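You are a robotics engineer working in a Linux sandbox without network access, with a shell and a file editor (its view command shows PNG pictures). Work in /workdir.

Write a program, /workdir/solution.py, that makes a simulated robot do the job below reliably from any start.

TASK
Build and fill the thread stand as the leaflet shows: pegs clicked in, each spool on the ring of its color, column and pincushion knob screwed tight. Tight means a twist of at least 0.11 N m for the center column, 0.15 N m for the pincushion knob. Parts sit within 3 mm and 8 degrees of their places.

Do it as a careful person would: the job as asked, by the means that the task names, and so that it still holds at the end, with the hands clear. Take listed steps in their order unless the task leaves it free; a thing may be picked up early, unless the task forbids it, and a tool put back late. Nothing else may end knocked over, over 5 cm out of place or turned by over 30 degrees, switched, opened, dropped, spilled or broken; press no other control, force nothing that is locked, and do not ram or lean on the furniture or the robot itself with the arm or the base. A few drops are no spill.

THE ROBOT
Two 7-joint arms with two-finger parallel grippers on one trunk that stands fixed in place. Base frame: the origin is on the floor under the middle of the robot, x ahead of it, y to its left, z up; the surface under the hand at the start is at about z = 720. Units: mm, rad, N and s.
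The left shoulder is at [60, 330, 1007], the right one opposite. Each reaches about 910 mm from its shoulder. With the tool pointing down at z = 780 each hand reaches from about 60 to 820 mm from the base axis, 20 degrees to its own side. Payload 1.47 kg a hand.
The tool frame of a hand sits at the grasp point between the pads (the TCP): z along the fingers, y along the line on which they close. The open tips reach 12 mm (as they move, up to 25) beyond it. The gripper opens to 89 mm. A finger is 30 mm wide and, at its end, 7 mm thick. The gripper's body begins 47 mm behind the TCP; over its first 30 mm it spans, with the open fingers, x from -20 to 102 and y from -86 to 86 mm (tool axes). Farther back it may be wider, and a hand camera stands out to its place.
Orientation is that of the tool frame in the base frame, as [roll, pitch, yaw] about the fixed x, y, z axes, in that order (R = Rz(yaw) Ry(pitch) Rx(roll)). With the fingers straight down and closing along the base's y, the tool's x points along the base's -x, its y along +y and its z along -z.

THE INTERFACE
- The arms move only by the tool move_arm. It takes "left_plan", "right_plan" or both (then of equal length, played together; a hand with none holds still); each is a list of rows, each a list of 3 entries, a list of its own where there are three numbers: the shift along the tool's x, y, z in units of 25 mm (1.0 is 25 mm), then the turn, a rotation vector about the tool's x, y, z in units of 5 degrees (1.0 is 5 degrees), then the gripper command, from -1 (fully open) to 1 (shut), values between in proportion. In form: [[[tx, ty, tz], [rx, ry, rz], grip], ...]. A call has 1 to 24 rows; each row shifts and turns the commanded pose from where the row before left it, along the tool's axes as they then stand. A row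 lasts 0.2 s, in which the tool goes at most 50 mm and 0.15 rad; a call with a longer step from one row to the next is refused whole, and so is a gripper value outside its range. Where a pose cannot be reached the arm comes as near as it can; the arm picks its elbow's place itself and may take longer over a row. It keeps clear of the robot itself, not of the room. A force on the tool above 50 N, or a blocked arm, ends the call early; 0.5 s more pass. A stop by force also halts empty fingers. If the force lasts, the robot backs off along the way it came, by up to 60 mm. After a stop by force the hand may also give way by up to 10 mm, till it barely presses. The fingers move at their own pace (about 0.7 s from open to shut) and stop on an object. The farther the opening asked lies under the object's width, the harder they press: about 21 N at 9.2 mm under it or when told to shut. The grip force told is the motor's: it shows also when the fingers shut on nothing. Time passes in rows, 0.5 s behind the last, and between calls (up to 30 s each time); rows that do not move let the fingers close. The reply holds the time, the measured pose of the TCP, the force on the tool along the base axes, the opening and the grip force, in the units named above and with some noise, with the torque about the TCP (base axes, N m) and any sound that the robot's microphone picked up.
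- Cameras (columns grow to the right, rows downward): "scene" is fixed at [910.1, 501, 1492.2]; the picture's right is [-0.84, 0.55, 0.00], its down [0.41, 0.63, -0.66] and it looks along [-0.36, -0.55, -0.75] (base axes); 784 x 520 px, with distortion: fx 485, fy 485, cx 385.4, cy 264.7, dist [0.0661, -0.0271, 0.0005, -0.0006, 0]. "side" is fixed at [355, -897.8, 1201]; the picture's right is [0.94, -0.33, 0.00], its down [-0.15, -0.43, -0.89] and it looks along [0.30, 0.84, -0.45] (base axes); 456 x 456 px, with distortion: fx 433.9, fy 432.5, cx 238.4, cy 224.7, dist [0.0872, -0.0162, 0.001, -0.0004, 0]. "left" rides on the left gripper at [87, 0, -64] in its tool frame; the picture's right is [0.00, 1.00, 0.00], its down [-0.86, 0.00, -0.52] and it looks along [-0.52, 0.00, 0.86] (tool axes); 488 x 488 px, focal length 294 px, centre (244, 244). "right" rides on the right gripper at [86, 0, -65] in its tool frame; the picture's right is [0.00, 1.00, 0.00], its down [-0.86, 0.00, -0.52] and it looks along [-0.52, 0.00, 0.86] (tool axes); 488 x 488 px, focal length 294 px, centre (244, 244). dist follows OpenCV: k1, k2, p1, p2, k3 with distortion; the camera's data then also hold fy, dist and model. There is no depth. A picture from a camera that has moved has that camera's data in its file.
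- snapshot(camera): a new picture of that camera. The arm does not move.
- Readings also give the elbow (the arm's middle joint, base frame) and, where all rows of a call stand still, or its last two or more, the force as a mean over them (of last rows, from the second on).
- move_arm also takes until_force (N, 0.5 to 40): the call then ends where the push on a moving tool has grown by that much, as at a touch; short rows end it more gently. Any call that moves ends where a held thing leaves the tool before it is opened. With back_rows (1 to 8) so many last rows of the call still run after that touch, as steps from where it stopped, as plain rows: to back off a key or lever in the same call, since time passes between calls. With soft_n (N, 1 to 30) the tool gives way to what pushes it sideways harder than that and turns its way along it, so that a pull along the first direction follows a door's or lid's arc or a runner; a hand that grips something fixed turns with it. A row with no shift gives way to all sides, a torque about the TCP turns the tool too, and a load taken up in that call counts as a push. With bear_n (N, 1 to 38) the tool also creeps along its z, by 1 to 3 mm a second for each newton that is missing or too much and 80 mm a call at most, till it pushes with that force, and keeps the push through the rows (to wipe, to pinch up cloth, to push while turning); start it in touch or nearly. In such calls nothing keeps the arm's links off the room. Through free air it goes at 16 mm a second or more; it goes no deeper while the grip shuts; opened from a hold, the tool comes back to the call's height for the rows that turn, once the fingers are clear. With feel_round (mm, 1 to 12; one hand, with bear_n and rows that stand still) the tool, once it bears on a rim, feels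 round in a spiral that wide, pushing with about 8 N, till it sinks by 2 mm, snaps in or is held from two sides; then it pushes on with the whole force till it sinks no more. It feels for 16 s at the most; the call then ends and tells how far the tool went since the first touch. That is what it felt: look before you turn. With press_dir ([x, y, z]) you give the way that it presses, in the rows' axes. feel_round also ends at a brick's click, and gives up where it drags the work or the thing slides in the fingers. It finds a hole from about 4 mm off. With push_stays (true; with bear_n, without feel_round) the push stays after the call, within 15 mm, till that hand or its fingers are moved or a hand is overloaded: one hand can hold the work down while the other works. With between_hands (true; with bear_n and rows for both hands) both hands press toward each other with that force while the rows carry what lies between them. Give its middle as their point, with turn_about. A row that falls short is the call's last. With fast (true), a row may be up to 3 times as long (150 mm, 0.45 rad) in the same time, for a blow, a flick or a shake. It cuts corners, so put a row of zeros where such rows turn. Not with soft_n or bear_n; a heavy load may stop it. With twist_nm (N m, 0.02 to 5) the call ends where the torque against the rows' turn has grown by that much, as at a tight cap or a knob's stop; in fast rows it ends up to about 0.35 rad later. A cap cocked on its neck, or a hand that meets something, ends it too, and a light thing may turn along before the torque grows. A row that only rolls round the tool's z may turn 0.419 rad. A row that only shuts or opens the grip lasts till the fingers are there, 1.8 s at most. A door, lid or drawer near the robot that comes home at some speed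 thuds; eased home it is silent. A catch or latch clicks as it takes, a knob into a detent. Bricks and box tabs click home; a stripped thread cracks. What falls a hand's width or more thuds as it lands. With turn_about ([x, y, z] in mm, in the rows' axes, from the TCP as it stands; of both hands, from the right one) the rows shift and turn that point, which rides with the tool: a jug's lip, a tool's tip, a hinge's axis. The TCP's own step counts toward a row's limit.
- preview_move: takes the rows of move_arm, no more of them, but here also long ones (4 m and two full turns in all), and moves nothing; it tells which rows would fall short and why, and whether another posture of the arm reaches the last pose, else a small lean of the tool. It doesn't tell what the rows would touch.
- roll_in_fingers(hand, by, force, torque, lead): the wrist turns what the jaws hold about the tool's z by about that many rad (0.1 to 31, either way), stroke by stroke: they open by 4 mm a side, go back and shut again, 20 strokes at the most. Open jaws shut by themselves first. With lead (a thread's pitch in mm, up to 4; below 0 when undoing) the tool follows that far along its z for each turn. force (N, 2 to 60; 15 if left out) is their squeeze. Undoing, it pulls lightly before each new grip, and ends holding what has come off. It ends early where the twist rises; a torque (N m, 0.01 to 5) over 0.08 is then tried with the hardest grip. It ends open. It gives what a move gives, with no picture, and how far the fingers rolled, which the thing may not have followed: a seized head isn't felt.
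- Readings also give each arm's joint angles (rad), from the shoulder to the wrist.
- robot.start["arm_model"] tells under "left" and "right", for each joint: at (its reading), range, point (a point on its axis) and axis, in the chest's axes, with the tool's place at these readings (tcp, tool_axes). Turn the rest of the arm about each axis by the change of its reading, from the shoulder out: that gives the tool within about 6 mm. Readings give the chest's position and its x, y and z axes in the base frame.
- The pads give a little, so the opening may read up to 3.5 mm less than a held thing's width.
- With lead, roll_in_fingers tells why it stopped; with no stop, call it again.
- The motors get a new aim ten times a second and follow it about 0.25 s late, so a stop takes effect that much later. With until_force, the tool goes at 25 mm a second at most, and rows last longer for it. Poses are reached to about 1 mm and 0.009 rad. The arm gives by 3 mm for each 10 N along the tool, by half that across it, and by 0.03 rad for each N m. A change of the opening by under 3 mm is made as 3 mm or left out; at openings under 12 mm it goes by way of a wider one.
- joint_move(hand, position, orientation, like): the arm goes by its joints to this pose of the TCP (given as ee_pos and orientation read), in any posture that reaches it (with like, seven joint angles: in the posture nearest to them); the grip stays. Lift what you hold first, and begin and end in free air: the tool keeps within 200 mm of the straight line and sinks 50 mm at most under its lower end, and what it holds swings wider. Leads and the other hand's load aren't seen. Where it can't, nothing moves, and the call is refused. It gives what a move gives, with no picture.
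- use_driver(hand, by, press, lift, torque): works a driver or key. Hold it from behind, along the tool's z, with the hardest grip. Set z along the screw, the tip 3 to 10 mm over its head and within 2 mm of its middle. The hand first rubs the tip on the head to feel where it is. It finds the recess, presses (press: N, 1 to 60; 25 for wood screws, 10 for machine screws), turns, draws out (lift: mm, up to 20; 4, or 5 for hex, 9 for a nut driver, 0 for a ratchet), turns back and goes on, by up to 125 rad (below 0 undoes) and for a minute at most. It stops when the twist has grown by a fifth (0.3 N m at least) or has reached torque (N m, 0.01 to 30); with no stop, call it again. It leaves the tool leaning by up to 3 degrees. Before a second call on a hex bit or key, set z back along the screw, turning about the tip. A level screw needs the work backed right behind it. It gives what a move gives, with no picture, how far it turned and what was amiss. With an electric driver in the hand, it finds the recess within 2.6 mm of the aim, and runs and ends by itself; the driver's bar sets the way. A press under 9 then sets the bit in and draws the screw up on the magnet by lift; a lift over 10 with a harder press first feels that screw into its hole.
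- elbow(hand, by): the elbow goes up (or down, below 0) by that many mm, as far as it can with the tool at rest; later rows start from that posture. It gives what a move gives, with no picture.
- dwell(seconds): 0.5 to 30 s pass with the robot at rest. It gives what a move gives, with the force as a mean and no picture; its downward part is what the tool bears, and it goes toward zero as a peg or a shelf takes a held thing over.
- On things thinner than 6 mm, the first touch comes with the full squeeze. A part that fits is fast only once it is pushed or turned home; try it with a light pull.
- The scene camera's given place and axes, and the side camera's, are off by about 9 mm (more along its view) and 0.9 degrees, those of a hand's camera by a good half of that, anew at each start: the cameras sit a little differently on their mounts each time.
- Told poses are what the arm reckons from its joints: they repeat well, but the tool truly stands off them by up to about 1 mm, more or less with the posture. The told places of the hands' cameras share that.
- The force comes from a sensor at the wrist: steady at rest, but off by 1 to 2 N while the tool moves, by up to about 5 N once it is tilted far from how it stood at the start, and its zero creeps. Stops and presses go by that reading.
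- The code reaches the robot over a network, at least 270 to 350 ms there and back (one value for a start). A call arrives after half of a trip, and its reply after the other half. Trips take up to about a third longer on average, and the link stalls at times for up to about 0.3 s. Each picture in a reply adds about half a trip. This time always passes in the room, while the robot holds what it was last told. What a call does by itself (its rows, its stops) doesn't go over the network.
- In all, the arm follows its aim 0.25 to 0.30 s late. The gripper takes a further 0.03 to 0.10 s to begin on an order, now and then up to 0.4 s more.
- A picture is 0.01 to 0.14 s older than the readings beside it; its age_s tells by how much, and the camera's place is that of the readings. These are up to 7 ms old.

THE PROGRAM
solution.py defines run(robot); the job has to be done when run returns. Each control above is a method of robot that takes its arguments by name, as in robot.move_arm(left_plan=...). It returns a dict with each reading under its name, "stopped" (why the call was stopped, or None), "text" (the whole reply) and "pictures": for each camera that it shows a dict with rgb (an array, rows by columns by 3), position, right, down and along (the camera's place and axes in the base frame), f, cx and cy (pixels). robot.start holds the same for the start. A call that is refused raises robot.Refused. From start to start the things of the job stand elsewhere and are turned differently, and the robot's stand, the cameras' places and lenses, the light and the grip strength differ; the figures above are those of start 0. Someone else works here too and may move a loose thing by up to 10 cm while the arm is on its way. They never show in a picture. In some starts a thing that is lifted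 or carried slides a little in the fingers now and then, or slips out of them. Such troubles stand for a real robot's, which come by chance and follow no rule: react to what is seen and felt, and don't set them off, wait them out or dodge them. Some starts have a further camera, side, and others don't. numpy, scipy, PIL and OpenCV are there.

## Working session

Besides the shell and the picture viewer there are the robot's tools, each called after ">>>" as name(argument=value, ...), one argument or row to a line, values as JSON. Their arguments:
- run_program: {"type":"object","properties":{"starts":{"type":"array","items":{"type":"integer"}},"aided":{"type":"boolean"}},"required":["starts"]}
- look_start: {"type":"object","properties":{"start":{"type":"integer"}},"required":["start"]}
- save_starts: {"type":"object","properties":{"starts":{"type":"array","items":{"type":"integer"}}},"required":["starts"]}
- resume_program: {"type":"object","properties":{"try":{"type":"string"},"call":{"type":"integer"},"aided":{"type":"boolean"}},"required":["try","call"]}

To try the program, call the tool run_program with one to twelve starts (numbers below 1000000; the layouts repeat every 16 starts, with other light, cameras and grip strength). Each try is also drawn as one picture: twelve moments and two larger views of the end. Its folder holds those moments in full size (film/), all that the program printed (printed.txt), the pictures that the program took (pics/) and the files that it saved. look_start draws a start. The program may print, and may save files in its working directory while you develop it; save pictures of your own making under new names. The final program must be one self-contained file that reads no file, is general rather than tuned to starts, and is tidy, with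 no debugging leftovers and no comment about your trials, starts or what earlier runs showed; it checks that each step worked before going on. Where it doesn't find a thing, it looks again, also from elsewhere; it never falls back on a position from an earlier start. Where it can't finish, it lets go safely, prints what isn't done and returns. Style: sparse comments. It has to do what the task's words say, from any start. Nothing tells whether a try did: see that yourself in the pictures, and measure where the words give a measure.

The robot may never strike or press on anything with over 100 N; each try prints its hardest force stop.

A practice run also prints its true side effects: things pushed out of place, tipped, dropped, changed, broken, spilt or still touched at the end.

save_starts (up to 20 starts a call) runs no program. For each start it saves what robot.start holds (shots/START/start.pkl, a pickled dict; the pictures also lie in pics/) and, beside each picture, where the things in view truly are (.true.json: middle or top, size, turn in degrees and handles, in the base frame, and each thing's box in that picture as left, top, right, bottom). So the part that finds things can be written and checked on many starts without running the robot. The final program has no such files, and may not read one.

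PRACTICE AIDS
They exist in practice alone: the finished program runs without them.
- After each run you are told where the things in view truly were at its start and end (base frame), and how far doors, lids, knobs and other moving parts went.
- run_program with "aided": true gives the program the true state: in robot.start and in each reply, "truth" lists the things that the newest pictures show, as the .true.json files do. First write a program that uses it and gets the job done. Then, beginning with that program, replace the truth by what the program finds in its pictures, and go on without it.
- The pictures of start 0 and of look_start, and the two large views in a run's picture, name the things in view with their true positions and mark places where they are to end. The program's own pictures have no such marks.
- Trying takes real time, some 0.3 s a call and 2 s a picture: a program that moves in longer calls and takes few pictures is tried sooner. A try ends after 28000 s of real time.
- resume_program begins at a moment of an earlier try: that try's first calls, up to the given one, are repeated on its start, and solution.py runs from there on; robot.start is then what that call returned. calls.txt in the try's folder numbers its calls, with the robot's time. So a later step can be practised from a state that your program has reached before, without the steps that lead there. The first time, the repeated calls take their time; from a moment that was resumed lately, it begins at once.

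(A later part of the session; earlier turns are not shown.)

```bash
cd /workdir; cat src/g_job.py
```

```text
# ---------------------------------------------------------------- handling loose parts

EASY_POSTURE = [0.3, 0.0, -0.2, 2.0, 0.0, 1.1]
SMALL_PITCHES = [[0], [-5, 5], [-10, 10], [-15, 15], [-21, 21]]
WIDE_PITCHES = [[-28, 28, -36, 36], [-45, 45, 55, 62, 70, 78], [85]]
LYING_PITCHES = [[-90, 90], [-78, 78, -102, 102], [-65, 65, -115, 115], [-50, 50, -130, 130]]
PROBE_RADII = [1.3, 2.3, 1.8]
LEVEL_TILT, LEANING = 0.05, 0.7


class Handler:
    """Finds parts, picks them up and sets them down, with one arm at work at a time."""

    def __init__(self, robot):
        self.robot = robot
        self.arms = [Arm(robot, "right"), Arm(robot, "left")]
        self.world = self.plan = None

    # ---- moving about

    @staticmethod
    def home(arm):
        return arm.facing([500, 560 * arm.side, 920], 1.5)

    def park(self, arm):
        if np.linalg.norm(arm.pose.p - self.home(arm).p) > 30:
            self.travel(arm, self.home(arm))

    def make_way(self, arm):
        for other in self.arms:
            if other is not arm:
                self.park(other)

    def take_up_posture(self, arm, pose):
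        angles = Rotation.from_matrix(pose.R).as_euler("xyz")
        try:
            arm.read(self.robot.joint_move(hand=arm.name, position=pose.p.tolist(), orientation=angles.tolist(),
                                           like=EASY_POSTURE + [arm.winding(pose) - 3.0]))
        except self.robot.Refused:
            log("joint_move refused")  # dbg
            arm.go(pose)

    def untangle(self, arm):
        """Goes up and home, into a posture that leaves all joints room."""
        log("untangle", arm.joints)  # dbg
        arm.move(arm.drawn_in(arm.aim.shifted(UP * max(975 - arm.aim.p[2], 0))))
        self.take_up_posture(arm, self.home(arm))

    def travel(self, arm, goal, opening=None):
        for _ in range(2):
            held, width = arm.held and arm.held.model, max(arm.width, opening or 0)
            waypoints = route(arm, Room(self.world, arm.held), arm.aim, goal, width, held, arm.hold)
            if arm.move(*waypoints, opening=opening, shift=CARRY_SHIFT if held else ROW_SHIFT, rest=1):
                return
            if arm.reply["stopped"]:
                break
            self.untangle(arm)
        raise arm.setback()

    # ---- looking

    @staticmethod
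    def survey_poses(arm, turn):
        spots = [(470, 430), (660, 400), (660, 110), (470, 110)]
        if turn % 2:
            return [arm.drawn_in(arm.facing([x + 30, (y - 60) * arm.side, 950], 1.7)) for x, y in spots]
        return [arm.facing([x, y * arm.side, 985], 0.35, -0.15 * (x > 600)) for x, y in spots]

    def get_bearings(self):
        """Calibrates both hands on the base and maps the table."""
        for arm in self.arms:
            self.take_up_posture(arm, self.survey_poses(arm, 0)[0])
        seen, base = [], None
        for arm in self.arms:
            views, (arm.mount, found) = self.first_look(arm)
            shift = (base or found).p - found.p
            arm.align(shift if np.linalg.norm(shift) < 6 else shift * UP)
            base = found.shifted(arm.lens_offset)
            log("mount", arm.mount.round(4), found.p.round(2), found.yaw, arm.lens_offset.round(2), arm.offset.round(2))  # dbg
            for view in views:
                view.told = view.told.shifted(arm.lens_offset)
                view.correct(arm.mount)
            seen += views
            arm.go(self.home(arm))
        world = self.world = World(base, seen)
        world.holders = [pose for pose, _ in world.search(RACKED_PEG, seen, world.things(), 6)]
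        world.parts = [Part(PEG, pose) for pose in world.holders + [None] * (6 - len(world.holders))]
        world.parts += [Part(model) for model in [*SPOOLS.values(), KNOB, COLUMN, TIER] + [BOBBIN] * 4]
        self.find_missing(seen)

    def first_look(self, arm):
        """Views of the arm's side of the table, and the camera's calibration."""
        for turn in range(4):
            with suppress(Setback):
                shots = []
                for pose in self.survey_poses(arm, turn):
                    arm.go(pose, opening=FULL_OPEN, rest=1)
                    shots.append(arm.snapshot())
                arm.white = mat_shade([picture["rgb"] for picture, _ in shots])
                views = [View(*shot, arm.mount, arm.white) for shot in shots if arm.white is not None]
                for view in views: log_view(arm, view)  # dbg
                result = self.calibrate(arm, views)
                if result:
                    return views, result
            self.untangle(arm)
        raise Trouble("the base isn't to be seen")

    @staticmethod
    def calibrate(arm, views):
        """Looks at the base from several sides, then feels its height with the fingertips."""
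        z = TABLE_GUESS + MAT_THICKNESS
        sights = [spot_rings(view, z + BASE_HEIGHT) for view in views]
        base, rings = max(sights, key=lambda sight: len(sight[1]), default=(None, {}))
        if not rings:
            return None
        views = list(views)
        for distance, winding, pitch in [(190, 0.35, -0.3), (230, 1.0, 0), (190, 1.7, 0), (200, 2.4, 0.1),
                                         (190, 3.1, 0.35)]:
            pose = arm.facing(base.p, winding, pitch)
            pose = pose.shifted(BASE_HEIGHT * UP - pose.R @ (LENS + distance * CAMERA.axis))
            arm.go(arm.drawn_in(pose.shifted(UP * max(base.p[2] + 115 - pose.p[2], 0))), rest=1)
            views.append(arm.look())
        result, high = calibrate(views, z, felt=False), arm.aim.p[2] + 70
        if result:
            base, tip = result[1], BASE_HEIGHT + tip_reach(0)
            over = arm.facing(base.p + (tip + 9) * UP, np.pi / 2)
            over = over.shifted(-36 * heading(arm.bearing(over)))
            arm.go(over.shifted(40 * UP), opening=0)
            z = arm.feel(over, over.p[2] - 16, 4.5) - tip + np.mean(arm.lens_gaps, 0)[2]
            log("felt", round(z, 2), base.p.round(2), result[0].round(4))  # dbg
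            result = calibrate(views, z, felt=True) if abs(z - base.p[2]) < 5 else None
        arm.go(arm.drawn_in(arm.aim.shifted(UP * (high - arm.aim.p[2]))), opening=FULL_OPEN)
        return result

    def find_missing(self, views, near=None, radius=130):
        for model in dict.fromkeys(part.model for part in self.world.parts if part.pose is None):
            missing = [part for part in self.world.parts if part.pose is None and part.model is model]
            found = self.world.search(model, views, self.world.things(), len(missing), near, radius)
            for part, (pose, _) in zip(missing, found):
                part.pose, part.inspected = pose, False
                leans = min(abs(pose.tilt - tilt) for tilt in rest_tilts(model)) > 0.1
                part.views = tuple(closest_views(views, part.centre, 2)) if leans and near is not None else ()
                log("found", part.name, pose(model.middle).round(1), round(np.degrees(pose.tilt)), round(_, 2))  # dbg

    def survey(self, turn):
        views = []
        for arm in self.arms:
            self.make_way(arm)
            for pose in self.survey_poses(arm, turn):
                self.travel(arm, pose, FULL_OPEN)
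                views.append(arm.look())
        self.find_missing(views)

    def look_at(self, arm, point, like, earlier=(), opening=None, distance=125):
        """A view of the point with the tool turned much like the given pose, from a side not seen from yet."""
        room, held = Room(self.world, arm.held).around(point, 450), arm.held and arm.held.model
        width = max(arm.width if opening is None else opening, 0)
        sights = [unit(view.camera.p - point) for view in earlier]
        others = [thing for thing in self.world.things(arm.held) if np.linalg.norm(thing[1].local(point)[:2]) > 5]
        options = []
        for turn, pitch, x, back in itertools.product((0, 0.6, -0.6, 1.3, -1.3, 2.2, -2.2), (0, 0.25, -0.25, 0.5, -0.5),
                                                      (75, 45, 15), (0, 35, 80)):
            R = rot(UP * turn) @ like.R @ rot([0, pitch, 0])
            pose = Pose(point - R @ [x, 0, LENS[2] + distance + back], R)
            sight = unit(pose(LENS) - point)
            cost = 0.5 * abs(turn) + 1.5 * abs(pitch) + back / 100 + 1.5 * between(sight, UP) * (not sights)
            cost += sum(5 * max(0.55 - between(sight, other), 0) for other in sights)
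            if R[2, 2] < -0.6 and sight[2] > 0.6 and arm.reaches(pose) and (x > 40 or not held):
                options.append((cost, pose))
        for in_the_way, (_, pose) in itertools.product((others, []), sorted(options, key=lambda option: option[0])):
            if room.clearance(pose, width, held, arm.hold) > 9 and not any(
                    model.hides(at.local(point[None]), at.local(pose(LENS)))[0] for model, at in in_the_way):
                self.travel(arm, pose, opening)
                return arm.look()
        raise Setback("there is no place to look from")

    def look_round(self, arm, point, views, distance):
        """Adds two views of a place from new sides."""
        like = arm.facing(point, np.clip(arm.winding(arm.pose), 0.8, 5))
        for _ in range(2):
            views.append(self.look_at(arm, point, like, views, FULL_OPEN, distance))
        return views

    def look_for(self, part, arm, spot):
        """Searches round the spot for a part that has gone astray."""
        part.pose, views = None, []
        point = np.r_[spot[:2], self.world.ground(spot) + 10]
        for distance, radius in ((200, 130), (250, 220)):
            if part.pose is None:
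                self.find_missing(self.look_round(arm, point, views, distance), point, radius)

    def confirm(self, part, arm, views):
        """Measures the part in close views, or else searches for it."""
        if not self.measure(part, views):
            spot = self.world.forget(part)
            self.find_missing(views[-1:], spot)
            if part.pose is None:
                self.look_for(part, arm, spot)
            raise Setback(f"the {part.name} wasn't where it had been seen")

    def measure(self, part, views):
        """Updates a loose part from close views, the newest last. False if it isn't near where it was."""
        model, others, holder = part.model, self.world.things(part), self.world.holder_of(part.pose)
        if model is PEG and holder:
            others = [thing for thing in others if thing[1] is not holder]
            pose, score = track(RACKED_PEG, part.pose, views, [5, 5, 0.3, 0.006, 0.006, 0.1], others, grid(5))
        else:
            pose, score = self.world.settle(model, part.pose, views, others)
            if model is KNOB or score < 0.45:
                pose, score = max([(pose, score)] + self.world.search(model, views, others, 1, part.centre, 5),
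                                  key=lambda hit: hit[1])
        newest = match(model, pose, views[-1:], others=others)[0]
        log("measure", part.name, pose(model.middle).round(1), "moved", (pose(model.middle) - part.centre).round(1), "tilt", round(np.degrees(pose.tilt), 1), round(score, 2), round(newest, 2))  # dbg
        if not convincing(model, pose, min(score, newest), seen_before=True):
            return False
        part.pose, part.inspected = pose, True
        return True

    # ---- picking up

    def ways(self, part, goal, depth):
        """Plans that take the part to the goal, and plans that put it where it is easier to take."""
        def standing_up(loose):
            return plans(self.arms, room, loose, stands, SMALL_PITCHES + WIDE_PITCHES, 10)

        model, room = part.model, Room(self.world, part)
        tilt = min(pose.tilt for pose in either_way_up(part))
        pitches = SMALL_PITCHES[:1 if model in (COLUMN, KNOB) else 4 if model.kind == "bobbin" else 5]
        direct = ((plan, True) for plan in plans(self.arms, room, part, [goal], pitches, 12, depth + 5))
        if tilt < (0.3 if model is TIER else LEVEL_TILT if part.inspected else 0.12):
            yield from direct
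        spots = free_spots(self.world, part, self.arms, goal.p)
        stands = self.world.empty_holders() if model is PEG else [standing(spot, part.pose.yaw) for spot in spots]
        yield from ((plan, False) for plan in standing_up(part))
        if tilt < 0.5:
            yield from direct
            return
        if model is BOBBIN:
            # A bobbin on its rim is too short to be stood up in the fingers, but it falls flat when let go half way.
            rests = [grounded(model, LEANING, turn).shifted(spot) for spot in spots[:2] for turn in range(0, 360, 40)]
        else:
            lying = rest_poses(model)[1:]
            rests = (pose.shifted(spot) for spot in spots for pose in lying[::len(lying) // 6])
            rests = list(itertools.islice((rest for rest in rests if any(standing_up(Part(model, rest)))), 6))
        yield from ((plan, False) for plan in plans(self.arms, room, part, rests, LYING_PITCHES, 7))

    def choose(self, parts, goal, depth):
        untangled = []
        for part in parts:
            for plan, final in self.ways(part, goal, depth) if len(part.misses) < 3 else ():
                arm, course = plan.arm, (plan.pick.shifted(60 * UP), plan.pick, plan.place.shifted(30 * UP), plan.place)
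                self.make_way(arm)
                log("plan", part.name, arm.name, "final" * final, "pitch", round(np.degrees(plan.grasp.pitch)), "w", plan.grasp.zone.width, "corner" * bool(plan.grasp.zone.corner), "depth", round(plan.grasp.depth, 1), "open", plan.opening, arm.coords(plan.pick).round(1), arm.coords(plan.place).round(1))  # dbg
                feasible = abs(arm.joints[2]) < 1.3 and arm.could(*course)
                if not feasible and arm not in untangled:
                    untangled.append(arm)
                    self.untangle(arm)
                if feasible or arm.could(*course):
                    self.plan = plan
                    return part, final
        self.free_up(parts[0])
        raise Setback(f"the {parts[0].name} couldn't be gripped where it was")

    def free_up(self, part):
        """Looks closer at a part that no grasp suits; if that was done, nudges it into the open."""
        if not part.inspected:
            arm = min(self.arms, key=lambda arm: np.linalg.norm(part.centre - arm.shoulder))
            self.make_way(arm)
            return self.confirm(part, arm, self.look_round(arm, part.centre, [], 140))
        arm, pose, way, on_top = next(nudges(self.arms, self.world, part), [None] * 4)
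        if arm is None:
            raise Trouble(f"there is no way to take the {part.name}")
        log("nudge", part.name, arm.name, "on top" * on_top, arm.coords(pose).round(1), way.round())  # dbg
        part.misses = ()
        self.make_way(arm)
        self.travel(arm, pose.shifted(30 * UP), 0)
        arm.feel(pose.shifted(12 * UP), pose.p[2] - 6 * on_top, 0)
        if on_top:
            arm.push(4, pose.p)
< truncated lines 280-419 >
...OLUMN: 0.25, KNOB: 0.21}, 0.18  # the column gets more, so that it stays put under the knob
LEVEL = [4, 4, 0.1, 1e-4, 1e-4, 0.1]
KNOB_GRASP_HEIGHT = 136.0


@dataclass(eq=False)
class Seat:
    """Where a part belongs: a pose on the base or the tier, which it reaches by sliding down over some depth."""
    name: str
    model: Model
    offset: Pose
    depth: float
    carrier: object = None
    part: Part = None


def leaflet_steps():
    shoulder = BASE_HEIGHT + COLUMN_SHOULDER
    rod = COLUMN.height - COLUMN_SHOULDER
    tier = Seat("bobbin tier", TIER, standing(UP * shoulder, np.radians(15)), rod)
    return [
        Seat("center column", COLUMN, standing(UP * BASE_HEIGHT), STUD_TOP - BASE_HEIGHT),
        *[Seat(f"peg at {color}", PEG, standing(at - UP * PEG_DEPTH), PEG_DEPTH) for color, at in RINGS.items()],
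        *[Seat(f"{color} spool", SPOOLS[color], standing(at), PEG.height - PEG_DEPTH) for color, at in RINGS.items()],
        tier,
        *[Seat(f"bobbin {i + 1}", BOBBIN, standing(at), PIN_TOP - DISC, tier) for i, at in enumerate(PINS)],
        Seat("pincushion knob", KNOB, standing(UP * HUB_TOP), rod - HUB_TOP, tier),
    ]


class Builder(Handler):
    """Brings each part to its seat and makes it fast there."""

    def seat_pose(self, seat):
        return (seat.carrier.part.pose if seat.carrier else self.world.base) @ seat.offset

    def locate(self, model, pose, views, reach):
        """The pose of the base or the tier, which may have been pushed or turned; None if the views don't show it."""
        arm = self.plan.arm
        others = [thing for thing in self.world.things(arm.held) if thing[1] is not pose]
        others += [(arm.held.model, arm.pose @ arm.hold)] if arm.held else []
        found, score = track(model, pose, views, LEVEL, others, grid(3))
        for radius, enough in ((6, 0.55), (reach, 0.35)):
            if score < enough:
                shifts, turns = grid(radius, 1 + radius / 60), np.arange(-0.5, 0.5, 0.04)
                wider = track(model, pose, views, LEVEL, others, shifts, turns)
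                log("wider", radius, round(score, 2), round(wider[1], 2))  # dbg
                found, score = max((found, score), wider, key=lambda hit: hit[1])
        log("carrier", model.kind, found.p.round(1), round(np.degrees(found.yaw), 1), round(score, 2))  # dbg
        return standing([*found.p[:2], pose.p[2]], found.yaw) if score > 0.3 else None

    def measure_base(self, views):
        pose = self.locate(BASE, self.world.base, views, 105)
        if pose:
            self.world.move_base(pose)
        return bool(pose)

    def measure_tier(self, tier, views):
        pose = self.locate(TIER, tier.pose, views, 12)
        if pose:
            tier.pose = pose
            for part in self.world.parts:
                if part.seat and part.seat.carrier:
                    part.pose = self.seat_pose(part.seat)
        return bool(pose)

    def measure_carrier(self, seat, views):
        if not seat.carrier:
            return self.measure_base(views)
        tier = seat.carrier.part
        return self.measure_tier(tier, views) or self.measure_base(views) and self.measure_tier(tier, views)

    def aim_at(self, seat, winding):
        plan = self.plan
        plan.goal = self.seat_pose(seat)
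        room = Room(self.world, plan.arm.held).around(plan.goal.p)
        plan.place = best_place(plan.arm, room, seat.model, plan.goal, plan.grasp, winding, seat.depth + 5)[1]
        if plan.place is None:
            raise Setback("the stand has moved out of this grasp's reach")

    def line_up(self, seat):
        """Brings the held part just over the mouth of its seat."""
        plan, mouth = self.plan, UP * seat.depth
        arm, views = plan.arm, []
        if seat.model in THREADED:
            self.aim_at(seat, 3 + 1.7 * arm.side)
        for _ in range(3):
            views.append(self.look_at(arm, self.seat_pose(seat)(mouth), plan.place, views))
            if self.measure_carrier(seat, views[-1:]):
                break
        else:
            raise Setback("the stand isn't where it was")
        views = views[-1:]
        if np.linalg.norm(self.seat_pose(seat).p - plan.goal.p) > 8:
            self.aim_at(seat, arm.winding(plan.place))
        self.check_hold(views[0])
        self.travel(arm, self.placing(self.seat_pose(seat), plan.place).shifted(mouth + 11 * UP))
        self.check_hold()
        if not self.measure_carrier(seat, views + [arm.look()]):
            raise Setback("the stand has moved")
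        plan.goal = self.seat_pose(seat)
        plan.place = self.placing(plan.goal, plan.place)
        if seat.model in THREADED and (between(plan.place.axis, -UP) > 0.04 or abs(arm.hold.p[0]) > 3.5):
            raise Setback(f"the {seat.name} sits askew in the fingers")

    def slide_on(self, seat, radius):
        """Lowers the held part into its seat, feeling for the way in; False if there was none."""
        arm, place, model = self.plan.arm, self.plan.place, seat.model
        over, floor, mouth = place.shifted((seat.depth + 5) * UP), place.p[2] - 3, place.p[2] + seat.depth
        if model is KNOB:
            # The knob drops only a little way onto the rod, so the rod's tip is felt first, beside the hole.
            tip = arm.feel(over.shifted(6 * over.R[:, 1] + 3 * UP), floor, 3)
            log("tip", round(tip - mouth, 1))  # dbg
            mouth, over = max(tip, mouth - 1), over.shifted(UP * max(tip - mouth, 0))
            arm.go(arm.aim.shifted(5 * UP))
        drop = {KNOB: 1.8, PEG: 2.5}.get(model, 3.5)
        entered = arm.probe(over, floor, mouth, drop, radius, 0 if model is BOBBIN else 4.5)
        if entered and model not in (*THREADED, PEG):
            for force in (0, 4.5, 4.5):
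                if arm.pose.p[2] > place.p[2] + 2.5:
                    arm.sink(arm.pose, floor)
                    arm.push(force, arm.pose.p)
                    arm.ease()
            entered = arm.pose.p[2] < place.p[2] + seat.depth / 2
        log("at", (arm.pose.p - place.p).round(1), round(arm.load, 1))  # dbg
        if not entered:
            if abs(mouth - arm.pose.p[2]) < 20:
                arm.hold = arm.hold.shifted((place.p[2] + seat.depth - arm.pose.p[2]) * UP @ arm.pose.R)
            arm.go(arm.aim.shifted(UP * (max(mouth - arm.pose.p[2], 0) + 12)))
        return entered

    def screw(self, part, seat):
        """Turns the part on in strokes, pressing the base onto the mat so that it doesn't turn along."""
        plan, snug = self.plan, False
        arm, axis = plan.arm, (plan.arm.pose(plan.arm.hold.p) + plan.goal.p) / 2
        arm.held, part.pose = None, plan.goal
        for _ in range(20):
            arm.push(7 if snug else 4.5, arm.pose.p)
            if snug and self.tighten(TWISTS[seat.model]):
                return
            snug = not snug and not arm.screw_stroke(axis, 0.06)
            axis = self.regrip(part, seat)
        raise Trouble(f"the {seat.name} doesn't come tight")

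    def regrip(self, part, seat):
        """Lets go, winds the wrist back and takes the part anew on the stand's axis, which shifts with each stroke."""
        plan, arm = self.plan, self.plan.arm
        drift = np.clip((arm.pose.p - plan.goal.p) * [1, 1, 0] / 2, -1.5, 1.5)
        arm.move(arm.aim.shifted(SAG * max(arm.load, 0) * UP - drift), rest=1)
        arm.grip(plan.grasp.zone.width + 20)
        arm.wind_back()
        views, start = [arm.look()], arm.aim
        while not self.measure_base(views[-1:]):
            if len(views) > 2:
                raise Trouble("the stand isn't where it was")
            views.append(self.look_at(arm, self.world.base.p + 100 * UP, start, views, None, 160))
        if seat.carrier:
            self.measure_tier(seat.carrier.part, views[-1:])
        part.pose = self.seat_pose(seat)
        axis = np.r_[(part.pose.p + self.world.base.p)[:2] / 2, plan.place.p[2] + 2]
        grasp = tool_pose([*axis, arm.coords(start)[3], 0, 0])
        if np.linalg.norm((axis - arm.pose.p)[:2]) > 8:
            self.travel(arm, grasp.shifted(45 * UP))
        arm.go(grasp, rest=1)
        arm.tare()
        arm.grip(0)
        if not self.holding():
            self.let_go(plan.opening, 45 * UP)
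            self.look_for(part, arm, axis)
            raise Setback(f"the {seat.name} has come off")
        return axis

    def tighten(self, twist):
        arm = self.plan.arm
        for _ in range(7):
            if arm.twist > twist - 0.015:
                break
            arm.roll(np.clip((twist - arm.twist) / 0.7, 0.04, 0.2), 0.07)
        log("twist", round(arm.twist, 2), round(arm.load, 1))  # dbg
        return arm.twist > ENOUGH_TWIST

    def square_tier(self, seat):
        """Turns the tier, which is loose on its rod, back to its place by the bobbin in the fingers."""
        arm, tier = self.plan.arm, seat.carrier.part
        turn = UP * wrap(self.seat_pose(seat.carrier).yaw - tier.pose.yaw)
        if abs(turn[2]) > 0.03:
            log("square", np.degrees(turn[2]).round(1))  # dbg
            arm.go(arm.aim.turned(turn, tier.pose.p), shift=2, rest=1)
            tier.pose = tier.pose.turned(turn, tier.pose.p)

    def draw_near(self):
        """Slides the base a little toward the shoulder if the knob's seat would be out of easy reach."""
        arm = self.plan.arm
        excess = arm.stretch(arm.facing(self.world.base.p + KNOB_GRASP_HEIGHT * UP, 1.5)) - MAX_STRETCH + 4
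        if excess > 0:
            shift = -excess * heading(arm.bearing(arm.pose))
            arm.move(arm.aim.shifted(shift), shift=3, rest=1)
            self.world.move_base(self.world.base.shifted(shift))

    def press_in(self, top):
        """Presses on a peg's top with the shut fingers; True if it clicks or is down already."""
        arm, clicks = self.plan.arm, self.plan.arm.clicks
        over = arm.aim.shifted(top + 16 * UP - arm.aim(UP * tip_reach(0)))
        arm.go(over, opening=0, rest=3)
        excess = arm.feel(over, over.p[2] - 20, 26) - over.p[2] + 16
        log("pressed", round(excess, 1), arm.clicks - clicks)  # dbg
        arm.go(over.shifted(12 * UP), opening=30, rest=2)
        return arm.clicks > clicks or -2.5 < excess < 1

    def seated(self, part, seat):
        """Looks whether the part sits in its seat, from a second and third side if in doubt."""
        arm, model = self.plan.arm, seat.model
        views = [arm.look()]
        for more in (True, True, False):
            self.measure_carrier(seat, views)
            goal = self.seat_pose(seat)
            part.pose, score = track(model, goal, views, [0.5, 0.5, 2, 0.005, 0.005, 0.1], self.world.things(part),
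                                     np.arange(-1, seat.depth + 3)[:, None] * UP)
            turn = wrap(part.pose.yaw - goal.yaw) * (model is TIER)
            log("placed", seat.name, (part.pose.p - goal.p).round(1), round(np.degrees(turn), 1), round(score, 2))  # dbg
            x, y, z = part.pose.p - goal.p
            if score > 0.3 and np.hypot(x, y) < 2.5 and z < (2.5 if model in THREADED else 4.5) and abs(turn) < 0.09:
                return True
            if more:
                with suppress(Setback):
                    views.append(self.look_at(arm, goal(UP * max(model.height, seat.depth)), arm.aim, views, 60))
        return False

    def fit(self, part, seat):
        plan, model = self.plan, seat.model
        arm, clicks = plan.arm, plan.arm.clicks
        for radius in PROBE_RADII:
            self.line_up(seat)
            if self.slide_on(seat, radius):
                break
        else:
            raise Setback(f"the {part.name} doesn't go on")
        if model in THREADED:
            self.screw(part, seat)
        elif model is PEG and arm.clicks == clicks:
            arm.push(11, plan.place.p)
            log("pushed", (arm.pose.p - plan.place.p).round(1), round(arm.load, 1), arm.clicks - clicks)  # dbg
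        arm.ease()
        if model is COLUMN:
            self.draw_near()
        elif model is BOBBIN:
            self.square_tier(seat)
        part.pose = self.seat_pose(seat)
        top = part.pose(UP * model.height)
        self.let_go(release_opening(plan.grasp.zone), UP * (top - arm.pose(UP * tip_reach(arm.width)) + 25))
        if not (arm.clicks > clicks or self.press_in(top) if model is PEG else self.seated(part, seat)):
            if model in THREADED:
                raise Trouble(f"the {seat.name} is tight, but not down")
            self.look_for(part, arm, top)
            raise Setback(f"the {part.name} isn't in its place")
        part.pose, part.seat, seat.part = self.seat_pose(seat), seat, part

    def candidates(self, seat):
        """The loose parts that suit the seat, the handiest first."""
        loose = [part for part in self.world.parts if part.model is seat.model and not part.seat]
        for turn in range(1, 4):
            if any(part.pose for part in loose):
                side = (self.seat_pose(seat).p - self.world.base.p)[1]
                offsets = {part: (part.centre - self.world.base.p)[1] for part in loose if part.pose}
                in_the_way = [part for part in offsets if self.world.ground(part.centre, 10) > self.world.mat_z + 1]
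                return in_the_way[:1] or sorted(
                    offsets, key=lambda part: (len(part.misses), offsets[part] * side < 0, abs(offsets[part])))
            self.survey(turn)
        raise Trouble(f"no {loose[0].name} is to be found")

    def fill(self, seat):
        for _ in range(20):
            try:
                self.free_hand()
                part, final = self.choose(self.candidates(seat), self.seat_pose(seat), seat.depth)
                self.pick(part, final)
                if final:
                    self.fit(part, seat)
                    return
                self.set_down(self.plan.goal, self.plan.place)
            except Setback as setback:
                print(f"{seat.name}: {setback}")
                log("SETBACK", setback)  # dbg
        raise Trouble("it failed too often")

    def clear_hands(self):
        for arm in self.arms:
            try:
                self.free_hand()
                arm.grip(max(arm.width + 6, 13))
                self.park(arm) if self.world else arm.go(self.home(arm))
            except Setback as setback:
                print(setback)


def run(robot):
    builder, seats = Builder(robot), leaflet_steps()
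    try:
        builder.get_bearings()
        for seat in seats:
            log("=====", seat.name)  # dbg
            if dev_skip(seat): continue  # dbg
            builder.fill(seat)
    except (Trouble, Setback, robot.Refused) as trouble:
        print(f"Stopped: {trouble}.")
        log_error()  # dbg
    except Exception: log_error()  # dbg
    builder.clear_hands()
    undone = [seat.name for seat in seats if not seat.part]
    print("Not done: " + ", ".join(undone) if undone else "The thread stand is built and filled.")
```

```bash
cd /workdir; sed -n 278,422p src/g_job.py
```

```text
        if on_top:
            arm.push(4, pose.p)
        arm.move(arm.aim.shifted(way), shift=4, until_force=8)
        arm.go(arm.aim.shifted(35 * UP))
        self.look_for(part, arm, part.centre + way)

    def pick(self, part, final):
        plan = self.plan
        arm, zone = plan.arm, plan.grasp.zone
        part.pose, presumed_level = plan.start, final and not part.inspected and part.model is not TIER
        point = part.pose(UP * zone.height)
        like = plan.pick if plan.pick.axis[2] < -0.8 else plan.pick.turned(0.5 * swing(plan.pick.axis, -UP), point)
        earlier, part.views = part.views, ()
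        views = [*earlier, self.look_at(arm, point, like, earlier, max(plan.opening, 60))]
        self.follow(part, views)
        dip = ((plan.pick(UP * tip_reach(zone.width)) - part.pose(part.model.hull)) @ plan.pick.axis).max()
        back, room = -plan.pick.axis * min(dip + 6, 40), Room(self.world, part)
        # The fingers stay as far out of the picture as the neighbours allow.
        wide = max(itertools.takewhile(lambda opening: room.clearance(plan.pick.shifted(back), opening) > 5,
                                       np.linspace(plan.opening, arm.opening, 6)), default=plan.opening)
        if wide < arm.opening:
            log("narrow", round(wide))  # dbg
            arm.grip(wide)
        self.travel(arm, plan.pick.shifted(back - 6 * plan.pick.axis))
        self.follow(part, views + [arm.look()], presumed_level)
        arm.go(plan.pick.shifted(back), opening=plan.opening, rest=3)
        # The fingers would ride up over a lying peg unless they go right down to the ground.
        grazing = part.model is PEG and plan.grasp.depth < 4
        ending = [plan.pick.shifted(2 * UP), plan.pick.shifted(-3 * UP)] if grazing else [plan.pick]
        if not arm.move(*ending, until_force=3 if grazing else 6):
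            log("early touch", arm.pose.local(plan.pick.p).round(1))  # dbg
            if arm.pose.p[2] - plan.pick.p[2] > 2.3:
                self.give_up_pick(part)
            arm.go(arm.pose if grazing else arm.pose.shifted(-1.5 * arm.pose.axis))
        arm.grip(0)
        log("gripped", arm.width, arm.pose.local(part.pose(UP * zone.height)).round(1))  # dbg
        if not self.holding():
            self.give_up_pick(part)
        hold = arm.pose.inverse() @ part.pose
        gripped = hold(UP * zone.height)
        arm.hold = hold.turned(swing(hold.axis, unit(hold.axis * [1, 0, 1])), gripped).shifted([0, -gripped[1], 0])
        arm.held, part.misses = part, ()
        spindle = part.pose.local(Room(self.world, part).points)
        lift = 8 + spindle[(np.hypot(*spindle[:, :2].T) < 5) & (spindle[:, 2] < 70), 2].max(initial=16)
        arm.move(arm.aim.shifted(UP * lift), shift=12)
        if not self.holding():
            raise Setback(f"the {part.name} slipped out")

    def follow(self, part, views, level=False):
        """Fits the pick to where the views show the part."""
        plan, model = self.plan, part.model
        self.confirm(part, plan.arm, views)
        moved = np.linalg.norm(part.centre - plan.start(model.middle))
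        if between(part.pose.axis, plan.start.axis) > 0.07 or moved > 12 or level and part.pose.tilt > LEVEL_TILT:
            part.views = tuple(views[-3:]) if moved < 6 else ()
            raise Setback(f"the {part.name} lay otherwise than it had seemed")
        frame = plan.start if model is TIER else part.pose
        spin = (frame.inverse() @ plan.pick @ plan.grasp.tool(0).inverse()).yaw
        plan.start, plan.pick = part.pose, part.pose @ plan.grasp.tool(spin)
        lacking = 0.9 - Room(self.world, part).headroom(plan.pick, plan.grasp.zone.width)
        plan.pick = plan.pick.shifted(-plan.pick.axis * max(lacking, 0))

    def give_up_pick(self, part):
        part.misses += (self.plan.pick,)
        self.let_go(self.plan.opening, -40 * self.plan.pick.axis)
        if len(part.misses) % 2 == 0:
            self.look_for(part, self.plan.arm, self.world.forget(part))
        raise Setback(f"the fingers missed the {part.name}")

    def holding(self):
        return 0.7 * self.plan.grasp.zone.width < self.plan.arm.width < self.plan.grasp.zone.width + 3

    def check_hold(self, view=None):
        """Checks that the part is still held. The view shows whether it has slid, but for a peg, which it hides."""
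        arm = self.plan.arm
        if not self.holding():
            raise Setback(f"the {arm.held.name} slipped out")
        if view is None or arm.held.model is PEG:
            return
        model, views = arm.held.model, [view.from_tool()]
        still = refine(model, arm.hold, views, [0.4, 0.15, 0.4, 0.003, 0.006, 0.02])
        slides = (np.arange(2, 26)[:, None, None] * (-UP @ arm.pose.R * [1, 0, 1]) + grid(1)).reshape(-1, 3)
        slid, score = track(model, arm.hold, views, [1, 0.2, 2, 0.003, 0.06, 0.02], (), slides)
        log("in hand", (still.p - arm.hold.p).round(1), (still.axis - arm.hold.axis).round(3), match(model, still, views).round(2), "slid", (slid.p - arm.hold.p).round(1), (slid.axis - arm.hold.axis).round(2), round(score, 2))  # dbg
        far = np.linalg.norm(slid(model.middle) - still(model.middle)) > 2 or between(slid.axis, still.axis) > 0.07
        arm.hold = slid if far and score > max(match(model, still, views)[0] + 0.15, 0.5) else still

    # ---- setting down

    def placing(self, goal, place):
        """The tool pose near the given one that puts the held part at the goal."""
        arm = self.plan.arm
        held = place @ arm.hold
        place = place.turned(swing(held.axis, goal.axis), held.p)
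        if arm.held.model is TIER:
            place = place.turned(UP * wrap(goal.yaw - held.yaw, np.pi / 2), held.p)
        return place.shifted(goal.p - held.p)

    def let_go(self, opening, way):
        arm = self.plan.arm
        arm.grip(opening)
        arm.held = arm.hold = None
        arm.move(arm.aim.shifted(way), shift=20, rest=1)

    def set_down(self, goal, place):
        arm, zone = self.plan.arm, self.plan.grasp.zone
        part = arm.held
        depth = HOLDER.height if self.world.holder_of(goal) else 0
        self.travel(arm, self.placing(goal, place).shifted((depth + 22) * UP))
        self.check_hold(arm.look())
        place = self.placing(goal, place)
        over = place.shifted((depth + 6) * UP)
        if not depth:
            arm.go(over, rest=1)
            arm.sink(over, place.p[2] - 6)
        elif not any(arm.probe(over, place.p[2] - 6, place.p[2] + depth, 5, radius, 0) for radius in PROBE_RADII):
            raise Setback("the peg doesn't go into its holder")
        log("set down", (arm.pose.p - place.p).round(1))  # dbg
        if abs(goal.tilt - LEANING) < 0.01:
            goal = standing([*goal(part.model.middle)[:2], self.world.ground(goal.p)])
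        part.pose, part.inspected = goal.shifted((arm.pose.p - place.p) * [1, 1, 0]), False
        self.let_go(release_opening(zone) + 4, 40 * UP)

    def free_hand(self):
        """Puts back what a setback has left in the hand, or looks for it if it has fallen."""
        arm = self.plan and self.plan.arm
        if arm and arm.held:
            arm.move(rest=3)
            if self.holding():
                self.set_down(self.plan.start, self.plan.pick)
            else:
                part, back = arm.held, (arm.came_from - arm.pose.p) * [1, 1, 0]
                spot = arm.pose(arm.hold(part.model.middle)) + unit(back) * min(np.linalg.norm(back), 55)
                part.pose = None
                self.let_go(self.plan.opening, 20 * UP)
                self.look_for(part, arm, spot)


# ---------------------------------------------------------------- building the stand

THREADED = (COLUMN, KNOB)
TWISTS, ENOUGH_TWIST = {COLUMN: 0.25, KNOB: 0.21}, 0.18  # the column gets more, so that it stays put under the knob
LEVEL = [4, 4, 0.1, 1e-4, 1e-4, 0.1]
KNOB_GRASP_HEIGHT = 136.0
```

```bash
cd /workdir; cat src/d_world.py
```

```text
# ---------------------------------------------------------------- the work place

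TABLE_GUESS, MAT_THICKNESS = 720.0, 6.0
LEAFLET_SLOPE, LEAFLET_HEIGHT, LEAFLET_WIDTH = np.radians(60), 260.0, 420.0
AREA = np.array([[380.0, -660.0], [960.0, 660.0]])


def convincing(model, pose, score, seen_before=False):
    """A spool or a peg needs a good match, as a ring or a rim on wood looks somewhat like one."""
    stray_peg = model is PEG and (pose.tilt > 0.5 or not seen_before)
    return score + 0.05 * seen_before > (0.5 if stray_peg else 0.45 if model.kind == "spool" else 0.3)


def on_plane(view, pixel, z):
    ray = view.camera.R @ np.r_[(np.asarray(pixel) - view.centre) / view.f, 1]
    return view.camera.p + ray * (z - view.camera.p[2]) / min(ray[2], -0.05)


def spot_rings(view, z):
    """The base's rough pose in one view, and the pixels of the rings that agree with it."""
    blobs = []
    for color in COLORS:
        mask = cv2.morphologyEx(np.uint8(view.labels == LABEL[color]), cv2.MORPH_OPEN, np.ones((3, 3)))
        _, _, stats, centres = cv2.connectedComponentsWithStats(mask)
        blobs += [(color, c, on_plane(view, c, z)) for c, s in zip(centres[1:], stats[1:]) if s[4] > 150]
    best = None, {}
    for (first, _, a), (second, _, b) in itertools.combinations(blobs, 2):
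        seen, known = b - a, RINGS[second] - RINGS[first]
        scale = np.linalg.norm(seen) / max(np.linalg.norm(known), 1)
        if first == second or abs(scale - 1) > 0.25:
            continue
        zoom = [scale, scale, 1]
        pose = standing([0, 0, 0], np.arctan2(seen[1], seen[0]) - np.arctan2(known[1], known[0]))
        pose = pose.shifted((a + b) / 2 - pose((RINGS[first] + RINGS[second]) / 2 * zoom))
        agree = {color: pixel for color, pixel, at in blobs if np.linalg.norm(pose(RINGS[color] * zoom) - at) < 8}
        around = view.label(pose([108 * scale * heading(angle) for angle in range(19)]))
        if len(agree) > max(3, len(best[1])) and (around == LABEL["mat"]).sum() > 0.4 * (around != UNSEEN).sum():
            best = pose, agree
    return best


def calibrate(views, z, felt):
    """The camera's error on its mount and the base's pose, from views of the rings. None if they don't agree."""
    sights = [(view, *spot_rings(view, z + BASE_HEIGHT)) for view in views]
    sights = [sight for sight in sights if sight[2]]
    if len(sights) < 4:
        return None
    start = np.r_[np.zeros(6), sights[0][1].p, sights[0][1].yaw]
    slack = np.r_[[10] * 3, [0.02] * 3, 100, 100, 10, 1]

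    def base_at(x):
        return standing([*x[6:8], z if felt else x[8]], x[9])

    def solve(guess, marks, scale):
        def errors(x):
            parts = [(x - start) / slack]
            for view, points, pixels, normals in marks:
                view.correct(x[:6])
                error = view.project(base_at(x)(points)) - pixels
                parts.append(error.ravel() if normals is None else (error * normals).sum(1))
            return np.concatenate(parts)
        return least_squares(errors, guess, loss="cauchy", f_scale=scale, x_scale=slack).x

    x = solve(start, [(view, [RINGS[c] for c in rings], np.array(list(rings.values())), None)
                      for view, _, rings in sights], 3.0)
    spokes = np.array([heading(angle) for angle in np.linspace(0, 2 * np.pi, 40, endpoint=False)] * 6)
    points = np.repeat(list(RINGS.values()), 40, 0) + RING_RADIUS * spokes
    inner = np.hypot(*points[:, :2].T) < 76
    points, tangents = points[inner], np.cross(UP, spokes[inner])
    for reach in (6, 4, 3, 2):
        base, marks, misfits = base_at(x), [], []
        for view, _, _ in sights:
            view.correct(x[:6])
            normals = view.normals(base(points), tangents @ base.R.T)
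            offsets, weights = view.edges(base(points), normals, reach)
            pixels = view.project(base(points)) + offsets[:, None] * normals
            marks.append((view, points, pixels, normals * weights[:, None]))
            misfits.append(np.median(np.abs(offsets) + 2 * (weights < 0.3)))
        x = solve(x, marks, 0.4)
    log("misfits", np.round(misfits, 2))  # dbg
    return (x[:6], base_at(x)) if max(misfits[-4:]) < 2 else None


def floor_cells(step, z):
    xs, ys = (np.arange(lo, hi, step) for lo, hi in AREA.T)
    return np.stack(np.broadcast_arrays(xs[:, None], ys, z), -1)


def share_showing(views, material, cells):
    labels = np.array([view.label(cells) for view in views])
    return (labels == LABEL[material]).sum(0) / np.maximum((labels != UNSEEN).sum(0), 1)


def largest_patch(mask):
    count, patches, stats, _ = cv2.connectedComponentsWithStats(
        cv2.morphologyEx(np.uint8(mask), cv2.MORPH_OPEN, np.ones((3, 3))))
    return patches == (1 + stats[1:, 4].argmax() if count > 1 else -1)


@dataclass(eq=False)
class Part:
    model: Model
    pose: Pose = None
    seat: object = None
    inspected: bool = False
    misses: tuple = ()
    views: tuple = ()

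    @property
    def name(self):
        return f"{self.model.color} spool" if self.model.color else self.model.kind

    @property
    def centre(self):
        return self.pose(self.model.middle)


class World:
    """What stands where."""

    def __init__(self, base, views):
        self.base = base
        self.mat_z = base.p[2]
        self.table_z = self.mat_z - MAT_THICKNESS
        cells = floor_cells(2.0, self.mat_z)
        patch = largest_patch(share_showing(views, "mat", cells) > 0.5)
        centre, size, angle = cv2.minAreaRect(np.float32(cells[patch][:, :2]))
        self.mat, self.mat_size = standing([*centre, self.mat_z], np.radians(angle)), np.array(size) + 2
        self.leaflet = self.find_leaflet(views)
        self.leaflet_points = self.cover_leaflet()
        self.holders, self.parts, self.phantoms = [], [], []

    def find_leaflet(self, views):
        """The leaflet's lower edge: behind the base, the line where the table's wood gives way to bluer paper."""
        cells = np.stack(np.broadcast_arrays(np.arange(110, 270, 2.0)[:, None], np.arange(-450, 450, 6.0), 0.0), -1)
        best = 0.06, None
        for yaw in np.radians(np.arange(-14, 15)):
            frame, steps, counts = standing([*self.base.p[:2], self.table_z], yaw), 0, 0
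            for view in views:
                index = view.index(frame(cells))
                blueness = 2 * np.log(view.smooth[index][..., 2] / view.smooth[index][..., 0])
                seen = ~np.isin(view.labels[index], [UNSEEN, LABEL["mat"]])
                seen = seen[4:] & seen[:-4]
                steps, counts = steps + np.clip(blueness[4:] - blueness[:-4], -0.1, 0.4) * seen, counts + seen
            window = int(LEAFLET_WIDTH / 6) + 1, 3
            steps = cv2.blur(steps / np.maximum(counts, 1), window, borderType=cv2.BORDER_CONSTANT)
            if steps.max() > best[0]:
                best = steps.max(), Pose(frame(cells[2:][np.unravel_index(steps.argmax(), steps.shape)]), frame.R)
        log("leaflet", round(best[0], 2))  # dbg
        return best[1]

    def cover_leaflet(self):
        if self.leaflet is None:
            return np.zeros((0, 3))
        half, points = LEAFLET_WIDTH / 2, []
        for z in np.arange(0, LEAFLET_HEIGHT, 6.0):
            x = z / np.tan(LEAFLET_SLOPE)
            points += [(x, y, z) for y in np.linspace(-half, half, 60)]
            points += [(back, y, z) for back in np.arange(x, 200, 12) for y in (-half, half)]
        return self.leaflet(points)

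    def on_leaflet(self, points):
        if self.leaflet is None:
            return np.zeros(points.shape[:-1], bool)
        q = self.leaflet.local(points)
        return (q[..., 0] > 0) & (np.abs(q[..., 1]) < LEAFLET_WIDTH / 2)

    def inside_mat(self, points):
        return (self.mat_size / 2 - np.abs(self.mat.local(points)[..., :2])).min(-1)

    def ground(self, points, margin=0.0):
        """The height of whatever lies under the points: table, mat, base or tier."""
        out = np.linalg.norm((points - self.base.p)[..., :2], axis=-1) - margin
        tier = (COLUMN_SHOULDER + DISC) * any(part.seat for part in self.parts if part.model is TIER)
        return (self.table_z + MAT_THICKNESS * (self.inside_mat(points) > -margin)
                + BASE_HEIGHT * (out < BASE.radius) + tier * (out < TIER.radius))

    def things(self, *left_out):
        return ([(BASE, self.base)] + [(HOLDER, pose) for pose in self.holders]
                + [(part.model, part.pose) for part in self.parts if part.pose and part not in left_out])

    def holder_of(self, pose):
        return next((holder for holder in self.holders if np.linalg.norm(holder.p - pose.p) < 6), None)

    def empty_holders(self):
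        taken = [self.holder_of(part.pose) for part in self.parts if part.pose]
        return [holder for holder in self.holders if not any(holder is other for other in taken)]

    def move_base(self, pose):
        for part in self.parts:
            if part.seat:
                part.pose = pose @ self.base.inverse() @ part.pose
        self.base = pose

    def level_under(self, model, pose):
        """The height of the ground that bears the part, or None where it may tip over an edge or sink into a hole."""
        if model is PEG and any(np.hypot(*(self.base(at) - pose(PEG.middle))[:2]) < 3 for at in RINGS.values()):
            return None
        level = self.ground(pose(model.hull), 2).max()
        return level if self.ground(pose(model.points.mean(0)), -3) > level - 1 else None

    def settle(self, model, pose, views, others=(), radius=5.0):
        """Measures a loose part. A lying column is tried both ways round, as its rod is hard to make out."""
        fits = [self.fit_at_rest(model, pose, views, others, radius)]
        if model is COLUMN and pose.tilt > 1:
            fits.append(self.fit_at_rest(model, fits[0][0] @ Pose(UP * COLUMN_SHOULDER, DOWN), views, others, 5))
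            fits = [(pose, score * np.clip(rod_contrast(pose, views) / 2, 0.3, 1)) for pose, score in fits]
        pose, score = max(fits, key=lambda hit: hit[1])
        return pose, score - (self.doubt_of_peg(pose, views, others) if model is PEG and abs(pose.axis[2]) < 0.9 else 0)

    def doubt_of_peg(self, pose, views, others):
        """Many a wooden edge looks like a lying peg. A true one has ends, and rests on both sides of its middle."""
        axis = pose(np.linspace(0, PEG.height, 12)[:, None] * UP)
        borne = axis[:, 2] - self.ground(axis, 3) < PEG.radius + 2.5
        for model, at in others:
            if model is not BASE:
                borne |= np.linalg.norm(axis[:, None] - at(model.cloud), axis=-1).min(1) < PEG.radius + 4
        further = [pose.shifted(side * PEG.height * pose.axis) for side in (-1, 1)]
        if self.ground(pose.p, 40) > self.mat_z + 1:
            further += [pose.turned(side * 0.8 * UP, self.base.p) for side in (-1, 1)]
        endless = max(match(PEG, other, views, grid(2), others).max() for other in further)
        log("   doubt", pose(PEG.middle).round(), round(np.degrees(pose.tilt)), round(endless, 2), borne * 1)  # dbg
        return max(endless - 0.3, 0) + 0.15 * (not (borne[:7].any() and borne[5:].any()))

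    def fit_at_rest(self, model, guess, views, others, radius):
        """On even ground a part stands or lies level, unless it clearly leans on something."""
        pose, score = track(model, guess, views, [8, 8, 4, 0.2, 0.2, 0.3], others, grid(radius))
        fits = []
        for near in (pose, guess.shifted(pose(model.middle) - guess(model.middle)))[:1 + (model is KNOB)]:
            rest = min(rest_tilts(model), key=lambda tilt: abs(tilt - near.tilt))
            flat = near.turned(unit(np.cross(UP, near.axis)) * (rest - near.tilt), near(model.middle))
            level = self.level_under(model, flat)
            if level is not None:
                flat = flat.shifted(UP * (level - flat(model.hull)[:, 2].min()))
                fits.append(track(model, flat, views, [8, 8, 0.3, 0.003, 0.003, 0.3], others, grid(3)))
        fits = [fit for fit in fits if not any(overlap(model, fit[0], HOLDER, holder) for holder in self.holders)]
        return max(fits + [(pose, score * (0.8 if fits else 1))], key=lambda hit: hit[1])

    def search(self, model, views, others, count=1, near=None, radius=130):
        """Up to count places where the views show such a part, best first."""
        def possible(pose):
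            core = pose(model.solids[0].core())
            sunk = (self.ground(core, -4) - core[:, 2]).max() > 4 + 4 * (model is not PEG)
            table_edge = model is PEG and self.inside_mat(pose(PEG.middle)) < -65 * (pose.tilt > 0.5)
            return not (sunk or table_edge or any(overlap(model, pose, *other) for other in others)) and any(
                view.shows(model, pose, others) > 0.4 for view in closest_views(views, pose(model.middle)))

        plain = Model("tier", model.solids[0], step=model.step) if model is TIER else model
        found, others = [], list(others)
        hints = (self.peg_hints([view.without(others) for view in views], near, radius) if model is PEG
                 else self.hints(plain, views, near, radius))
        for pose in best_hints(model, hints, 5 + 4 * count, possible):
            close = closest_views(views, pose(model.middle))
            if model is TIER:
                pose, _ = self.settle(plain, pose, close, others)
                pose = max((pose @ standing([0, 0, 0], yaw) for yaw in np.radians(np.arange(0, 90, 3))),
                           key=lambda turned: match(model, turned, close)[0])
            found.append(self.settle(model, pose, close, others, 3.0))
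        chosen = []
        for pose, score in sorted(found, key=lambda hit: self.refuted(model, hit[0]) - hit[1]):
            if len(chosen) < count and convincing(model, pose, score) and possible(pose):
                chosen.append((pose, score))
                others.append((model, pose))
        return chosen

    def forget(self, part):
        """Notes that the part isn't where it seemed to be, and returns that place."""
        spot, part.pose = part.centre, None
        self.phantoms.append((part.model, spot))
        return spot

    def refuted(self, model, pose):
        """How often a close look has shown no such part at this place."""
        return sum(kind is model and np.linalg.norm(pose(model.middle) - at) < 8 for kind, at in self.phantoms)

    def hints(self, model, views, near, radius):
        """Rough poses at rest, with their matches, wherever the views show the part's colour."""
        spacing = 48 if model.kind == "tier" else 24
        for spot in self.likely_spots(model, views, spacing, near is None):
            if near is not None and np.linalg.norm((spot - near)[:2]) > radius + spacing:
                continue
            places = spot + grid(0.72 * spacing, 2.4)
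            places[:, 2] = self.ground(places)
            places = places[~self.on_leaflet(places)]
            close = closest_views(views, spot + UP * self.ground(spot))
            for pose in rest_poses(model) if len(places) else ():
                scores = match(model, pose.shifted(places[len(places) // 2]), close, places - places[len(places) // 2])
                yield scores.max(), pose.shifted(places[scores.argmax()])

    def peg_hints(self, views, near, radius):
        """A peg may also be in a hole or lean on things: what a single view shows is tried at each slope and depth."""
        def inner(pose):
            return pose.tilt > 1 and self.inside_mat(pose(PEG.middle)) > 12

        yield from self.hints(PEG, views, near, radius)
        for pose in [standing(self.base(at) - 8 * UP) for at in RINGS.values()]:
            yield match(PEG, pose, views)[0], pose
        for view in views if len(views) > 1 else ():
            for pose in best_hints(PEG, self.hints(PEG, [view], near, radius), 5, inner):
                centre = pose(PEG.middle)
                sight, close = unit(view.camera.p - centre), closest_views(views, centre)
                for slope in np.radians(range(-63, 64, 7)):
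                    turned = pose.turned(slope * unit(np.cross(pose.axis, sight)), centre)
                    shifts = np.mgrid[-20:45:2.5, -12:13:3].reshape(2, -1).T @ [sight, turned.axis]
                    scores = match(PEG, turned, close, shifts)
                    yield scores.max(), turned.shifted(shifts[scores.argmax()])

    def likely_spots(self, model, views, spacing, far_and_wide):
        material = model.color or {"column": "walnut", "knob": "pink", "bobbin": "grey"}.get(model.kind, "wood")
        cells = floor_cells(3.0, 0.0)
        height = 45 if model is RACKED_PEG else {"knob": 22, "spool": 15}.get(model.kind, 4)
        cells[..., 2] = self.ground(cells) + height
        share = share_showing(views, material, cells) * ~self.on_leaflet(cells)
        if model.kind == "peg":
            share = share * (self.inside_mat(cells) > (0 if far_and_wide else -70))
        share = cv2.blur(share, (2, 2) if model.kind == "peg" else (3, 3))
        size = spacing // 3
        best = cv2.dilate(share, np.ones((size, size)), anchor=(size // 2, size // 2))[::size, ::size]
        spots = cells[::size, ::size] * [1, 1, 0]
        if model is RACKED_PEG or model.kind == "tier" and far_and_wide:
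            best[np.linalg.norm((spots - self.base.p)[..., :2], axis=-1) < BASE.radius - 20] = 0
        return spots[best > 0.4]


def best_hints(model, hints, count, possible):
    """The poses of the best hints, without near repeats."""
    chosen = []
    for score, pose in sorted(hints, key=lambda hint: -hint[0]):
        if len(chosen) == count or score < 0.1:
            break
        alike = [between(pose.axis, old.axis) for old in chosen
                 if np.linalg.norm(old(model.middle) - pose(model.middle)) < 14]
        if len(alike) < 3 and min(alike, default=1) > 0.4 and possible(pose):
            chosen.append(pose)
    return chosen


def closest_views(views, point, count=4):
    showing = [view for view in views if (view.label(point + grid(10, 10)) != UNSEEN).any()]
    return sorted(showing, key=lambda view: np.linalg.norm(view.camera.p - point))[:count]


def rod_contrast(column, views):
    """How much the place of the column's rod differs in colour from both of its sides."""
    axis, contrasts = column(np.arange(COLUMN_SHOULDER + 5, COLUMN.height - 2)[:, None] * UP), []
    for view in views:
        across = unit(np.cross(column.axis, view.camera.p - axis))
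        points = axis + np.array([-6, -1.5, 0, 1.5, 6])[:, None, None] * across
        shade = view.smooth[view.index(points)]
        difference = np.linalg.norm(shade[1:-1] - shade[[0, -1], None], axis=-1).mean(1).min(0)
        contrasts += list(difference[(view.label(points) != UNSEEN).all(0)])
    return np.median(contrasts) if len(contrasts) > 5 else 1.6


def rest_tilts(model):
    return {RACKED_PEG: [0], KNOB: [0, 1.12], COLUMN: [0, 1.585]}.get(
        model, [0] if model.kind == "tier" else [0, np.pi / 2, np.pi])


def grounded(model, tilt, turn):
    """The part tilted and just touching the ground, with its middle over the origin."""
    pose = Pose(np.zeros(3), rot(UP * np.radians(turn)) @ rot([0, tilt, 0]))
    return pose.shifted(-pose(model.middle) * [1, 1, 0] - UP * pose(model.hull)[:, 2].min())


def rest_poses(model):
    """The ways in which a part can stand or lie."""
    turns = {COLUMN: range(0, 360, 12), KNOB: range(0, 360, 30), PEG: range(0, 180, 6)}.get(model, range(0, 180, 15))
    return [grounded(model, tilt, turn) for tilt in rest_tilts(model)[:2] for turn in (turns if tilt else [0])]


def overlap(model, pose, other, other_pose):
    distance = np.linalg.norm(pose(model.middle) - other_pose(other.middle))
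    if distance > model.size + other.size or other is HOLDER and model.kind == "peg" and abs(pose.axis[2]) > 0.9:
        return False
    if model.kind == "spool" and other is PEG and np.abs(other_pose.local(pose([0 * UP, 40 * UP]))[:, :2]).max() < 2.5:
        return False
    if model is other and distance < 1.5 * min(model.radius, model.height / 2):
        return True
    return any(b.solids[0].contains(q.local(p(a.solids[0].core())), 0).mean() > 0.2
               for a, p, b, q in ((model, pose, other, other_pose), (other, other_pose, model, pose)))
```

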